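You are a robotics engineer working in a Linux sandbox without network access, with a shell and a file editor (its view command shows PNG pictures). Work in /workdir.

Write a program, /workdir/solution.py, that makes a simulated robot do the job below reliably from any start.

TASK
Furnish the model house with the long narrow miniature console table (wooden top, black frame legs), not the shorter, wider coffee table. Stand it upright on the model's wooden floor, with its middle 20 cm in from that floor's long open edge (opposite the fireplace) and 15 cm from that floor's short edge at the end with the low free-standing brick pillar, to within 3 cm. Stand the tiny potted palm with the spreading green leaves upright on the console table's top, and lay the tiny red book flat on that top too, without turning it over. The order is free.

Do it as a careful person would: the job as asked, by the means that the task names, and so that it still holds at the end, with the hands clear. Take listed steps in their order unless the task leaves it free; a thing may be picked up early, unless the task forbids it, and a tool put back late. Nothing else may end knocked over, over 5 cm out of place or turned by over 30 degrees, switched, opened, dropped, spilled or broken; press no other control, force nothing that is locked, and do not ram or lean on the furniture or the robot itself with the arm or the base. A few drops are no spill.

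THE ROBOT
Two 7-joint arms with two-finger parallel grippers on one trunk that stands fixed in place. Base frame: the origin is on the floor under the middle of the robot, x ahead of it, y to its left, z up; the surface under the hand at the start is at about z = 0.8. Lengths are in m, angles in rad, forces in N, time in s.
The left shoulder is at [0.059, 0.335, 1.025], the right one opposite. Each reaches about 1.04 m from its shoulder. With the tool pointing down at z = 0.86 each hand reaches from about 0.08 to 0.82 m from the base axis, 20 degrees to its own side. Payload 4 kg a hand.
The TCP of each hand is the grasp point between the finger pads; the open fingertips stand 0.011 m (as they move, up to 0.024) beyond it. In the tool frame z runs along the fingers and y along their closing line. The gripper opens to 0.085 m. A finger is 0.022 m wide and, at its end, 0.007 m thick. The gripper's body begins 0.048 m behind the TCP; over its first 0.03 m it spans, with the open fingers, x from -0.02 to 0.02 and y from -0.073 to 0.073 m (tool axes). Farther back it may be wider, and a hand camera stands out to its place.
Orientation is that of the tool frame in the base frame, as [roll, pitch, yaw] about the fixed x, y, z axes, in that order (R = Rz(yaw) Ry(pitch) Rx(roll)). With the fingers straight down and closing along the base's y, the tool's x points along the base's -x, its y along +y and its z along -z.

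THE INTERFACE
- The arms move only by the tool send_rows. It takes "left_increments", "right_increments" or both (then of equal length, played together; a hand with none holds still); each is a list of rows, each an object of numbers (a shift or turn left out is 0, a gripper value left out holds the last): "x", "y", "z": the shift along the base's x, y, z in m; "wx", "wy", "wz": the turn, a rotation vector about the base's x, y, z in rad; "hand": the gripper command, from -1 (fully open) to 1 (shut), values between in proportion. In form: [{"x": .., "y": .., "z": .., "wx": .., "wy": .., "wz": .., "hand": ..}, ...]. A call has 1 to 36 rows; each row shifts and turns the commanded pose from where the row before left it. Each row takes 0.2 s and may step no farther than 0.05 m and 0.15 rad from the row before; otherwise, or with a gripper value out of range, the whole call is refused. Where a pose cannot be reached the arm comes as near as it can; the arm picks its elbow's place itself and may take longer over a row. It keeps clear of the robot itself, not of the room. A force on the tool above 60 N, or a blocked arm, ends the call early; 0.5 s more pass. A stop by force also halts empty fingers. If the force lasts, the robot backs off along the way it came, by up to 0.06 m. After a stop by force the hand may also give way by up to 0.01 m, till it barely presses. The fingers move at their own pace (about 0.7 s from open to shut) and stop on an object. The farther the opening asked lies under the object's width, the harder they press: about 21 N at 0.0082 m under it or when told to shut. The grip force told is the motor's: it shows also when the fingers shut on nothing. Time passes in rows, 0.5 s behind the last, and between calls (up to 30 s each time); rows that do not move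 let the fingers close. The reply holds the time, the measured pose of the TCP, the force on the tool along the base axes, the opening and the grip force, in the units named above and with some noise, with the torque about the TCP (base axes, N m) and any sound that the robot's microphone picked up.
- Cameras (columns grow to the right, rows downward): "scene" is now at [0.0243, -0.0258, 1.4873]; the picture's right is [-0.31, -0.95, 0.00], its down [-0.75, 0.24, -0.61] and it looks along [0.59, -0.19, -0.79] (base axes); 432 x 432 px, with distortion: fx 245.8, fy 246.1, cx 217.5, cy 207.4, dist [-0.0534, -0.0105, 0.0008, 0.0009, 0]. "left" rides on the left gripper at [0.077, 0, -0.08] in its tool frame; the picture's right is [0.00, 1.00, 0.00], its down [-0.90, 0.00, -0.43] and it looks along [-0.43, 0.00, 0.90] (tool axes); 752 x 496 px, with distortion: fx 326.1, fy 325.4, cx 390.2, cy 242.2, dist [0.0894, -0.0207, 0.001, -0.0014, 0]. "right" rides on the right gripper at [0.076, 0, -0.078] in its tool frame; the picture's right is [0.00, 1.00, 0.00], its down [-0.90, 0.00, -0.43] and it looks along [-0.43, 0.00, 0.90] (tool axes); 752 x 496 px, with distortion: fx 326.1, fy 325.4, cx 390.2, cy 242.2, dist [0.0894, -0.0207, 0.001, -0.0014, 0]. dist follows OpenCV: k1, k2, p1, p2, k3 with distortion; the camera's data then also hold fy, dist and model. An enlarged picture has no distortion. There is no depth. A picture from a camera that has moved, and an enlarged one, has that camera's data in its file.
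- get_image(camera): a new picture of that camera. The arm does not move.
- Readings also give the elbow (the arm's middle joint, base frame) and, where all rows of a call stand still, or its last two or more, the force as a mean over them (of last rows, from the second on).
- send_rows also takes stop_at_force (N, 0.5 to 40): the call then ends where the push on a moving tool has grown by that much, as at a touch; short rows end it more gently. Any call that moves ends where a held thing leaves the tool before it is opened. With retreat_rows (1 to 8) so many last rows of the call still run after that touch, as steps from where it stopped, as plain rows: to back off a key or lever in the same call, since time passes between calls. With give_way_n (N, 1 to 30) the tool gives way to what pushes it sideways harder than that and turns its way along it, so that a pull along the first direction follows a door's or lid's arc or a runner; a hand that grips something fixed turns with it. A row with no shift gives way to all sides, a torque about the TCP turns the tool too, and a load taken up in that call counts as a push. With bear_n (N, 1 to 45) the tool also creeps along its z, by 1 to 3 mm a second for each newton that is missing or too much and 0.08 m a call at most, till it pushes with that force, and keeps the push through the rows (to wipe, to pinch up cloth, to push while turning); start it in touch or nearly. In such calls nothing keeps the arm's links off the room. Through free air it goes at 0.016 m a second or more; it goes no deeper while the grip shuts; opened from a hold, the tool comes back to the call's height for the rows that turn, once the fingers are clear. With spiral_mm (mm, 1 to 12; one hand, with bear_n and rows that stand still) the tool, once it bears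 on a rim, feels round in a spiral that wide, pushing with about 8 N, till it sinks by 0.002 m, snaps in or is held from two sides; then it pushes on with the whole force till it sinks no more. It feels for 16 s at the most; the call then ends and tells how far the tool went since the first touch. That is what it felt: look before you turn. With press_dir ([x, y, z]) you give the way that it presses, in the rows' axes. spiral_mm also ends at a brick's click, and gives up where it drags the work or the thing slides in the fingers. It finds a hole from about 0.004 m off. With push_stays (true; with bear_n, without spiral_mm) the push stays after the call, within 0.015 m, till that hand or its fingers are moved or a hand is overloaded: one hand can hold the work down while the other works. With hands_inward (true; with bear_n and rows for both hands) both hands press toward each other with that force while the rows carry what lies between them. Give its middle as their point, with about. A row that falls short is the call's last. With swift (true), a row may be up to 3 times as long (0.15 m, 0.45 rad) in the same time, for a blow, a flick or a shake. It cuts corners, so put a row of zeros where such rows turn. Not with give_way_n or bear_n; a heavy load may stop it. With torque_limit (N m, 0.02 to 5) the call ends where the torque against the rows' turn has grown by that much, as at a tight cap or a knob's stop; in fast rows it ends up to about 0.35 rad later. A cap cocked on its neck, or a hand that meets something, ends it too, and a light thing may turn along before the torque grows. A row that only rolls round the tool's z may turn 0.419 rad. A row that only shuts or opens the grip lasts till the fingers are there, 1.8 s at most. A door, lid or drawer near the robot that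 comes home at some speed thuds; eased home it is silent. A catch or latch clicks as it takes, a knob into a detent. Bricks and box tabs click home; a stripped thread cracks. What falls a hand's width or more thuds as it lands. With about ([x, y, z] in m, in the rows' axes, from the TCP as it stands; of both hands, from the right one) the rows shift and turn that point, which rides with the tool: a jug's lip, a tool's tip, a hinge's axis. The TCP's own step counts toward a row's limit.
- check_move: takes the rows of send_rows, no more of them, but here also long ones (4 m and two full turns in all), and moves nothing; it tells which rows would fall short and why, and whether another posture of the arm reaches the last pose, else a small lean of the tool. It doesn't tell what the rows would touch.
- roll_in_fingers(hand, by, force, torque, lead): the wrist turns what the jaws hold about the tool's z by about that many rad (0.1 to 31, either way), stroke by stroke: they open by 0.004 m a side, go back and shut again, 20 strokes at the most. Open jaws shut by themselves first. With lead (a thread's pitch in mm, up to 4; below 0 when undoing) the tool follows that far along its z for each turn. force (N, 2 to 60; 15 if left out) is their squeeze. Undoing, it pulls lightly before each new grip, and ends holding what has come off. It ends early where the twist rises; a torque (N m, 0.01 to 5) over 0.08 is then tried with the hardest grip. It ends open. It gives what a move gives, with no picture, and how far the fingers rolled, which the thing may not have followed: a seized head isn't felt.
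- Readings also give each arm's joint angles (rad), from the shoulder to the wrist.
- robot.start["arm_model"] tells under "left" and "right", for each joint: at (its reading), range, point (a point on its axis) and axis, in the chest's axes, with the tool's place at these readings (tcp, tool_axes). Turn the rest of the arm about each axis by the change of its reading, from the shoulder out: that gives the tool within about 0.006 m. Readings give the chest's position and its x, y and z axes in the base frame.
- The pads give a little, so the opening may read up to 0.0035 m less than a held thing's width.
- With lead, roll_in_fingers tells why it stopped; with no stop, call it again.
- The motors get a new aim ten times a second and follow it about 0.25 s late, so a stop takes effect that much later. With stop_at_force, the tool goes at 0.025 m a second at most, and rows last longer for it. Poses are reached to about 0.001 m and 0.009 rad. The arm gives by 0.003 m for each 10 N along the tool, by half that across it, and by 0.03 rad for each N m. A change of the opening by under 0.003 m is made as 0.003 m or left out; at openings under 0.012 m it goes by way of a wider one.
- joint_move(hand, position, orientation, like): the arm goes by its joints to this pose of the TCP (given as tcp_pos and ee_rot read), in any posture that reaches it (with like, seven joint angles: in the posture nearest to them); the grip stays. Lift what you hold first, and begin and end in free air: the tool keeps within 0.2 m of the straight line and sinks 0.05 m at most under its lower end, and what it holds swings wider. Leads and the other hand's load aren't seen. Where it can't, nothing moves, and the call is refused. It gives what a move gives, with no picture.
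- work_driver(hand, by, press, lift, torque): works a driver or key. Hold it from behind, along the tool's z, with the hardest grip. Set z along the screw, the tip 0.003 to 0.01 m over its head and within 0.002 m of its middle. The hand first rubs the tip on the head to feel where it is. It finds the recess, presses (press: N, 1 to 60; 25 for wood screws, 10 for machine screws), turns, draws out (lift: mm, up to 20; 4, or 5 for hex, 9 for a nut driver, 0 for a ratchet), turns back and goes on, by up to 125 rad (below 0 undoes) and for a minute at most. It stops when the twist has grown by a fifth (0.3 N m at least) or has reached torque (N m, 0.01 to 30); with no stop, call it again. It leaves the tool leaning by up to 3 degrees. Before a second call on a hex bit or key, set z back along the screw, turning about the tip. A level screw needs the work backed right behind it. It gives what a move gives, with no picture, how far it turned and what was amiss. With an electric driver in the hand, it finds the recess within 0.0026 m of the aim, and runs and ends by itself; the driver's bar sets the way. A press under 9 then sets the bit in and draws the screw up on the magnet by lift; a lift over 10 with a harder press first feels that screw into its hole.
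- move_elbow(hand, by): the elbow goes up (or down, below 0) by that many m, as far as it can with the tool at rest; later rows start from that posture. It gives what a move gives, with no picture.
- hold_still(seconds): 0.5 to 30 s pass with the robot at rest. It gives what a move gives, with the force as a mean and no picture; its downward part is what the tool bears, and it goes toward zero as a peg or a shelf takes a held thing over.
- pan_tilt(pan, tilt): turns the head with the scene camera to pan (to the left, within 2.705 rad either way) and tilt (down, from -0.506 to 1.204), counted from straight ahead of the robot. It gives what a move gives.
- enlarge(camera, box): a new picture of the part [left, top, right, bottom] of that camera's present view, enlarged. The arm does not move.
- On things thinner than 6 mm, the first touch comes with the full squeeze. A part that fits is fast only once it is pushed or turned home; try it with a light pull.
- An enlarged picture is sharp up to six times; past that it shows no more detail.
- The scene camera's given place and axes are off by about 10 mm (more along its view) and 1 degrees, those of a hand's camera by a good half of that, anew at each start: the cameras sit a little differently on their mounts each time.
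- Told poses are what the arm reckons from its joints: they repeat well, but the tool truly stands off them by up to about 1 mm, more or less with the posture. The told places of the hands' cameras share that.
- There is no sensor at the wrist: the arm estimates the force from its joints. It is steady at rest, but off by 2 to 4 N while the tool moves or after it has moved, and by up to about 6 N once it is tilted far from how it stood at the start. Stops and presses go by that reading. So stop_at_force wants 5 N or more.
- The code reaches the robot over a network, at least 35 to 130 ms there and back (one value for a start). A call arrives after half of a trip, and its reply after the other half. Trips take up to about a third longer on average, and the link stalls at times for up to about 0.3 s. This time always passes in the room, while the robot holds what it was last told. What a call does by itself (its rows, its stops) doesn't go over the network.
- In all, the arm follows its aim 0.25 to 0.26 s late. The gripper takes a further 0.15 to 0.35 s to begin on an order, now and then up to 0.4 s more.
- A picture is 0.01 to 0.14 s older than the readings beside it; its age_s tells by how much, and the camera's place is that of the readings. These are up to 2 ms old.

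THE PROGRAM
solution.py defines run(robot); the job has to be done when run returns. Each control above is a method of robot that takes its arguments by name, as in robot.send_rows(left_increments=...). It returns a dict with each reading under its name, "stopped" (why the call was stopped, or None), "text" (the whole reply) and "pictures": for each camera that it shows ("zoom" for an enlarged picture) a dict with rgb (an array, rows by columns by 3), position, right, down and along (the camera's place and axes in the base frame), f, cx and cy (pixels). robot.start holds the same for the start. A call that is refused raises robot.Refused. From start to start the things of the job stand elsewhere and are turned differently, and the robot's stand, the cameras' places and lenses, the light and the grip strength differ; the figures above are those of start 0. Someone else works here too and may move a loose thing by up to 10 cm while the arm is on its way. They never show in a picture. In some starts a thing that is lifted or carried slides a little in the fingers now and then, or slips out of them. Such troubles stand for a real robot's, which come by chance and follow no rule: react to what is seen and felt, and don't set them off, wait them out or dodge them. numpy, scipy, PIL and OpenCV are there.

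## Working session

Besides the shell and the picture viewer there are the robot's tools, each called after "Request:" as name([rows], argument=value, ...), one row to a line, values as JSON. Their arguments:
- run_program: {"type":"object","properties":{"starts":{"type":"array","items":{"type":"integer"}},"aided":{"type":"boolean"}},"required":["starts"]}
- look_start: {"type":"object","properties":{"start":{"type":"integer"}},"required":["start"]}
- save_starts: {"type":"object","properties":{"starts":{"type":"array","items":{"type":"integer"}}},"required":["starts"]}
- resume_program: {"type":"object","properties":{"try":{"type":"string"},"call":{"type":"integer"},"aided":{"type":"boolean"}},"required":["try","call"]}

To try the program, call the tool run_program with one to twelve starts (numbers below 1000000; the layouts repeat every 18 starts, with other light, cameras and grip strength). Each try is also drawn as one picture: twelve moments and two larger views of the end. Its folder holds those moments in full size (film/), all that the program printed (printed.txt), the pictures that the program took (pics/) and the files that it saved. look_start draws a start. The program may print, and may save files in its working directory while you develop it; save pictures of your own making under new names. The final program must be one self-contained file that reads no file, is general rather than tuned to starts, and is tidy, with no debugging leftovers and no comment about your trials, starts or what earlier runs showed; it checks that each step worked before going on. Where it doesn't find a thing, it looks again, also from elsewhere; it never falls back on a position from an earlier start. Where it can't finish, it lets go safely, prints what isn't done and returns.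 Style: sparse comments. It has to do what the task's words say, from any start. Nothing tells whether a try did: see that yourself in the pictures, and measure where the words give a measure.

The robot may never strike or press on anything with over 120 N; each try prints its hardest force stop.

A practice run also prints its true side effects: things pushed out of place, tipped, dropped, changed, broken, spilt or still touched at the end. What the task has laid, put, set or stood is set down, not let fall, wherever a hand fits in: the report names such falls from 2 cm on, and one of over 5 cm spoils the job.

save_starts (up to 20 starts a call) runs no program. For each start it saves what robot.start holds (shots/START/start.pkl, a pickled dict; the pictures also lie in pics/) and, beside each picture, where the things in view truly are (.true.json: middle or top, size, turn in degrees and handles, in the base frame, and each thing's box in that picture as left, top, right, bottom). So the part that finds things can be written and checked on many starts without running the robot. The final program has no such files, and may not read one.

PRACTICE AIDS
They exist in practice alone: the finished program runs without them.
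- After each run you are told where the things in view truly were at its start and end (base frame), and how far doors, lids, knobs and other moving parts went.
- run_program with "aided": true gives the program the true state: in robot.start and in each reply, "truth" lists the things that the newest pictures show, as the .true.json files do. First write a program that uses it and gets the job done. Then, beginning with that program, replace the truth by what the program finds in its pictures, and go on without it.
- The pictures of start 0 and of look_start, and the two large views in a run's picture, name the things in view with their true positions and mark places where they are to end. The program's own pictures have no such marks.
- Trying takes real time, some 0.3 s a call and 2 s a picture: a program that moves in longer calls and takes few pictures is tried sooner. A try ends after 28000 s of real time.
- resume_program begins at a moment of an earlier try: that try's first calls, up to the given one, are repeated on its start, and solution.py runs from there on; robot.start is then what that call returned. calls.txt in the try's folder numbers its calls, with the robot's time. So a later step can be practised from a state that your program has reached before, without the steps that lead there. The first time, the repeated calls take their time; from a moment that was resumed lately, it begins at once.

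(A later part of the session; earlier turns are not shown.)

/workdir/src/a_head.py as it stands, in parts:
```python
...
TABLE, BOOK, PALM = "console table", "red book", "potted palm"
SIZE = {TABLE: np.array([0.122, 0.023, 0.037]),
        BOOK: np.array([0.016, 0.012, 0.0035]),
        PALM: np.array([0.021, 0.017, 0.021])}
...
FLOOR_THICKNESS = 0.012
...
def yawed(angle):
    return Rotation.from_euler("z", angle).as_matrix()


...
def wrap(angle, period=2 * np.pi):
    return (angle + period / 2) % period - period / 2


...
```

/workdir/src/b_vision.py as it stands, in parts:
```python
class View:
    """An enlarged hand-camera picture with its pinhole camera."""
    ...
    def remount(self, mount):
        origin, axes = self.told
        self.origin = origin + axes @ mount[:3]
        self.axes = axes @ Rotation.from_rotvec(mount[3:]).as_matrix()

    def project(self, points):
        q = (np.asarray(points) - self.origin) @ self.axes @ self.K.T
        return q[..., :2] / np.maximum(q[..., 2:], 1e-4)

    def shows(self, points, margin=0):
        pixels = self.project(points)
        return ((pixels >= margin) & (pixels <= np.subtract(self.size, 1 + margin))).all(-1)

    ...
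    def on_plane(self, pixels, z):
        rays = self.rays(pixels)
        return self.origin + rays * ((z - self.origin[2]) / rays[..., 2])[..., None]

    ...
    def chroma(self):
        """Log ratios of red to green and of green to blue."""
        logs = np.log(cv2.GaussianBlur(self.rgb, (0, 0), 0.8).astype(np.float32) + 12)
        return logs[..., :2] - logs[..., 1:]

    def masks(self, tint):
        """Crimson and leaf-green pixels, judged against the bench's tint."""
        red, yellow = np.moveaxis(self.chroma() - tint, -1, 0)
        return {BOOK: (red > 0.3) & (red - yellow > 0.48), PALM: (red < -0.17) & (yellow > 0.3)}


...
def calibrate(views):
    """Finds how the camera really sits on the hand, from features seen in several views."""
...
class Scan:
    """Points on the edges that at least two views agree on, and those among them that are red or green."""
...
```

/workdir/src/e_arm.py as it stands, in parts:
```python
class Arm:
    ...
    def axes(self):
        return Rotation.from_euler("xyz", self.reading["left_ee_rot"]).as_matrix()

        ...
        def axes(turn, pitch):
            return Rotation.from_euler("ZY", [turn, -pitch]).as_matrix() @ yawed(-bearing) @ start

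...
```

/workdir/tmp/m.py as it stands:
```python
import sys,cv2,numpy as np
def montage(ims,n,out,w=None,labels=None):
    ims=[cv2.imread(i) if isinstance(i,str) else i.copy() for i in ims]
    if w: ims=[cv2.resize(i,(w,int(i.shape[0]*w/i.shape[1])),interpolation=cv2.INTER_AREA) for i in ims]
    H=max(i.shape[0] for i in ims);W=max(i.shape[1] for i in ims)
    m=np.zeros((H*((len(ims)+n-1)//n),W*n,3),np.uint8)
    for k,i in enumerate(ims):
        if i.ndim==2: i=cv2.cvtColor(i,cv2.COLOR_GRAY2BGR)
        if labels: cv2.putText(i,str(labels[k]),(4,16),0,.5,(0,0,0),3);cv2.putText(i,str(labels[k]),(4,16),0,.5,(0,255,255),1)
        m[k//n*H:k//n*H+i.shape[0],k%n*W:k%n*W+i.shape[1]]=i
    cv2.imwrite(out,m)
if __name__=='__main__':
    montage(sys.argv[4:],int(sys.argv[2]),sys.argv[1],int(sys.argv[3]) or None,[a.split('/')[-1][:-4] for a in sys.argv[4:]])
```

```bash
cd /workdir; cat > src/c_find.py <<'E'


@dataclass
class Thing:
    name: str
    foot: np.ndarray
    yaw: float
    points: np.ndarray = None

    def local(self, points):
        return (points - self.foot) @ yawed(self.yaw)

    def contains(self, points, margin):
        local, size = self.local(points), SIZE[self.name]
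        return (abs(local[..., :2]) < size[:2] / 2 + margin).all(-1) & (local[..., 2] < size[2] + margin)


class Grid:
    """Square cells over a patch of the bench; rows run along x and columns along y."""

    def __init__(self, points, cell, border=0.0):
        self.cell, self.low = cell, np.min(points, 0)[:2] - border
        self.shape = tuple(self.index(np.max(points, 0)[:2] + border) + 1)

    def index(self, points):
        return np.round((np.asarray(points)[..., :2] - self.low) / self.cell).astype(int)

    def place(self, index):
        return self.low + np.asarray(index) * self.cell

    def cells(self):
        return self.place(np.stack(np.indices(self.shape), -1))

    def kernel_cells(self, radius, yaw):
        count = int(radius / self.cell)
        cells = np.stack(np.mgrid[-count:count + 1, -count:count + 1], -1) * self.cell
        return cells @ yawed(yaw)[:2, :2]

    def best_match(self, image, kernel_at, yaws):
        """Score, place and yaw at which the kernel fits the image best."""
        best = (-np.inf,)
        for yaw in yaws:
            scores = cv2.filter2D(np.float32(image), -1, np.float32(kernel_at(yaw)), borderType=cv2.BORDER_CONSTANT)
            if scores.max() > best[0]:
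                best = scores.max(), self.place(np.unravel_index(scores.argmax(), scores.shape)), yaw
        return best


def clusters(points, gap=0.004):
    if len(points) < 20:
        return []
    pairs = spatial.cKDTree(points).query_pairs(gap, output_type="ndarray")
    links = sparse.coo_matrix((np.ones(len(pairs)), pairs.T), shape=(len(points),) * 2)
    labels = sparse.csgraph.connected_components(links, directed=False)[1]
    counts = np.bincount(labels)
    return [points[labels == k] for k in np.argsort(-counts) if counts[k] >= 20]


def extent(values, trim=1):
    """Middle and size of the values' range, without the outermost few."""
    low, high = np.percentile(values, [trim, 100 - trim], axis=0)
    return (low + high) / 2, high - low


@dataclass
class Floor:
    """The model's floor; from the corner by the low pillar it lies toward -x and -y of its own axes."""
    corner: np.ndarray
    yaw: float

    def inset(self, points):
        return (self.corner - points) @ yawed(self.yaw)[:, :2]

    def spot(self, from_long, from_short):
        return self.corner - yawed(self.yaw) @ [from_long, from_short, 0]


def find_floor(scan, bench):
    top = bench + FLOOR_THICKNESS
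    grid = Grid(scan.points, 0.002, 0.05)
    cells = np.insert(grid.cells(), 2, top, -1)
    warmth = np.array([cv2.remap(view.chroma()[..., 1] - scan.tint[1], np.float32(view.project(cells)), None,
                                 cv2.INTER_NEAREST, borderValue=-9) for view in scan.views])
    second = np.sort(warmth, 0)[-2]
    wood = np.where(second > -5, np.clip((second - 0.3) / 0.15, -1, 1), 0)

    def corner(yaw):
        inset = -grid.kernel_cells(0.25, yaw)
        edge = np.where(inset.max(-1) < 0.2, inset.min(-1), 1)
        band = np.sign(edge) * (abs(edge) < 0.015)
        return band / abs(band).sum()

    score, place, yaw = grid.best_match(wood, corner, np.radians(np.arange(-45, 46, 3)))
    score, place, yaw = grid.best_match(wood, corner, yaw + np.radians(np.arange(-2, 2.1, 0.5)))
    floor = Floor(np.r_[place, top], yaw)
    inset = floor.inset(scan.points)
    pillar = ((inset > 0) & (inset < 0.12)).all(1) & (scan.points[:, 2] > top + 0.03)
    DEBUG['floor'] = score, pillar.sum(), wood
    return floor if score > 0.45 and pillar.sum() > 15 else None


def outline_distance(local, size):
    return (abs(local[..., :2]) - size[:2] / 2).max(-1)


def find_table(scan, grounds):
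    """The long narrow outline of the top, at its height over the bench or over the floor."""
    size, found = SIZE[TABLE], []
    for ground in grounds:
        level = scan.points[abs(scan.points[:, 2] - ground - size[2]) < 0.003]
        if len(level) < 100:
            continue
        grid = Grid(level, 0.002, 0.03)
        marked = np.zeros(grid.shape, np.uint8)
        marked[tuple(grid.index(level).T)] = 1

        def outline(yaw):
            local = grid.kernel_cells(0.075, yaw)
            distance = outline_distance(local, size)
            rim, around = abs(distance + 0.0005) < 0.001, abs(distance - 0.007) < 0.002
            ends = rim & (abs(local[..., 0]) > size[0] / 2 - 0.002)
            return 0.8 * rim / rim.sum() + 0.2 * ends / ends.sum() - around / around.sum()

        score, place, yaw = grid.best_match(cv2.dilate(marked, np.ones((3, 3))), outline, np.radians(np.arange(0, 180, 2)))
        table = Thing(TABLE, np.r_[place, ground], yaw)
        own = level[table.contains(level, 0.004)]
        DEBUG.setdefault('table', []).append(round(float(score), 2))
        if score > 0.62:
            yaw = min(yaw + np.arange(-0.05, 0.05, 0.003), key=lambda a: extent(own @ yawed(a)[:, 1], 2)[1])
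            middle = yawed(yaw) @ extent(own @ yawed(yaw))[0]
            found.append((score, Thing(TABLE, np.r_[middle[:2], np.median(own[:, 2]) - size[2]], yaw, own)))
    return max(found, key=lambda f: f[0])[1] if found else None


def book_in(view, tint, top):
    """Middle and yaw of a red cover of the book's size close to the given point."""
    contours = cv2.findContours(np.uint8(view.masks(tint)[BOOK]), cv2.RETR_EXTERNAL, cv2.CHAIN_APPROX_NONE)[0]
    for contour in contours:
        middle, sides, angle = cv2.minAreaRect(np.float32(view.on_plane(contour[:, 0], top[2])[:, :2] * 1000))
        middle, misfit = np.divide(middle, 1000), np.sort(sides)[::-1] / 1000 - SIZE[BOOK][:2]
        if np.linalg.norm(middle - top[:2]) < 0.006 and (abs(misfit - 0.0005) < 0.0025).all():
            return np.r_[middle, np.radians(angle + 90 * (sides[1] > sides[0]))]
    return None


def find_book(scan):
    for points in clusters(scan.coloured[BOOK]):
        middle, size = extent(points)
        if not 0.009 < size[:2].min() <= size[:2].max() < 0.024:
            continue
        top = np.r_[middle[:2], np.percentile(points[:, 2], 70)]
        fits = [book_in(view, scan.tint, top) for view in scan.views if view.shows(top, 15)]
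        fits = np.array([fit for fit in fits if fit is not None])
        if len(fits) >= 2:
            yaw = fits[0, 2] + np.median(wrap(fits[:, 2] - fits[0, 2], np.pi))
            return Thing(BOOK, np.r_[np.median(fits[:, :2], 0), top[2] - SIZE[BOOK][2]], yaw, points)
    return None


def find_palm(scan, bench):
    for leaves in clusters(scan.coloured[PALM], 0.005):
        middle, size = extent(leaves)
        if 0.013 < size[:2].max() < 0.027 and middle[2] < bench + 0.085:
            yaw = max(np.arange(0, np.pi, 0.05), key=lambda a: extent(leaves @ yawed(a)[:, 0])[1])
            middle = yawed(yaw) @ extent(leaves @ yawed(yaw))[0]
            return Thing(PALM, np.r_[middle[:2], np.percentile(leaves[:, 2], 95)], yaw, leaves)
    return None
DEBUG = {}
E
cat > tmp/t.py <<'E'
import sys,pickle,glob,time
sys.path.insert(0,'/workdir/tmp')
from m import montage
import scipy.sparse.csgraph
for f in sorted(glob.glob('/workdir/src/[a-f]_*.py')): exec(compile(open(f).read(),f,'exec'))
def load(n):
    log,T=pickle.load(open(sorted(glob.glob(f'/workdir/runs/*_start{n}/log.pkl'))[-1],'rb'))
    G={}
    for t,p,_ in log: G.setdefault(t,[]).append(View(p,np.zeros(6)))
    return G,T
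def draw(P,bench=.8,x=(.25,.85),y=(-.3,.5),s=1000,top=.1):
    im=np.zeros((int((x[1]-x[0])*s),int((y[1]-y[0])*s),3),np.uint8)
    P=P[np.argsort(P[:,2])]
    r=((x[1]-P[:,0])*s).astype(int);c=((y[1]-P[:,1])*s).astype(int);k=(r>=0)&(c>=0)&(r<im.shape[0]-1)&(c<im.shape[1]-1)
    v=np.sqrt(np.clip((P[k,2]-bench)/top,0,1))
    col=cv2.applyColorMap((v*255).astype(np.uint8)[:,None],cv2.COLORMAP_JET)[:,0]
    col[P[k,2]<bench+.0025]=(70,70,70)
    im[r[k],c[k]]=col
    return im
E
cat > tmp/mk.py <<'E'
from t import *
cv2.setNumThreads(1)
for n in map(int,sys.argv[1:]):
    G,T=load(n); m,P=calibrate(G['global'])
    for k in G:
        for v in G[k]: v.remount(m)
    bench=np.percentile(P[:,2],15); tint=np.median(np.vstack([v.chroma()[::8,::8].reshape(-1,2) for v in G['global']]),0)
    S={k:Scan(G[k],bench,tint) for k in G}
    pickle.dump((S,T,bench,m),open(f'/workdir/data/s{n}.pkl','wb'))
E
cd tmp; (python3 mk.py 46 48 50 36 37 39 40 & python3 mk.py 52 53 54 41 42 43 44 45; wait)
cat > a.py <<'E'
from t import *
ims=[]
for n in [46,48,50,52,53,54]:
    S,T,bench,m=pickle.load(open(f'/workdir/data/s{n}.pkl','rb')); s=S['global']
    z=s.points[:,2]; z=z[abs(z-bench)<.006]; h,e=np.histogram(z,24); h=ndimage.gaussian_filter1d(h*1.,1.5)
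    DEBUG.clear(); t=time.time(); fl=find_floor(s,bench); t=time.time()-t
    g=np.array(T['model right room floor']['top'])+[.015,-.05,0]
    print(n,'bench %.4f mode %.4f'%(bench,e[h.argmax()]+.00025),s.tint.round(2),'floor',DEBUG['floor'][:2],fl and ((fl.spot(.2,.15)-g)*1e3).round(1),'%.1fs'%t,end=' ')
    for th,k in [(find_table(s,[bench,bench+.012]),'miniature console table'),(find_book(s),'miniature book'),(find_palm(s,bench),'miniature potted palm')]:
        print(th and (((th.foot-np.r_[T[k]['centre'][:2],.8])*1e3).round(1),round(wrap(np.degrees(th.yaw)-T[k]['yaw'],180))),end=' ')
    print(DEBUG['table'])
    ims.append(cv2.dilate(draw(s.points,s=750,top=.18),np.ones((1,1))))
montage(ims,3,'/workdir/tmp/v.png')
E
python3 a.py
```

```text
46 bench 0.7987 mode 0.7995 [0.13 0.24] floor (np.float32(0.7308655), np.int64(6595)) [-0.6  4.  -1.3] 0.6s (array([ 0.4, -0. , -1.9]), -90) (array([ 0.2, -0.4, -1.9]), -89) (array([ 0.9, -1.1, 15.6]), -9) [0.78]
48 bench 0.7983 mode 0.7996 [0.16 0.25] floor (np.float32(0.7405734), np.int64(11040)) [-0.4 -0.2 -1.7] 0.5s (array([-0.6, -1.1, -1.6]), 90) (array([-0.4, -1. , -1.4]), 89) (array([-0.3, -2.2, 16.5]), 2) [0.96, 0.25]
50 bench 0.7998 mode 0.8006 [0.15 0.23] floor (np.float32(0.681676), np.int64(2499)) [-0.2 46.6 -0.2] 0.5s (array([ 0.4,  0.2, -0.5]), -90) (array([-0.1,  0.5, -1. ]), -88) (array([ 1.1,  0.3, 16.7]), 5) [0.87]
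52 bench 0.8015 mode 0.8023 [0.13 0.24] floor (np.float32(0.67615753), np.int64(8328)) [-1.1  2.5  1.5] 0.6s (array([-0.1, -0.1,  0.6]), -90) (array([-0.1,  0.6,  1.1]), -89) (array([ 0.4, -0.5, 18.3]), -12) [0.91]
53 bench 0.7998 mode 0.8008 [0.17 0.3 ] floor (np.float32(0.53964984), np.int64(2752)) [-1.3 45.  -0.2] 0.6s (array([ 0.1,  0.3, -1.3]), -90) (array([-0.8, -0.4, -0.9]), -89) (array([ 0.1, -0.3, 16.4]), -19) [0.86]
54 bench 0.7997 mode 0.8003 [0.18 0.28] floor (np.float32(0.63914853), np.int64(4264)) [ 0.8  4.1 -0.3] 0.6s (array([ 1.7,  0.8, -0.1]), -90) (array([ 1.5,  0.3, -0.7]), -89) (array([ 0.9, -0.1, 17. ]), -11) [0.92]
```

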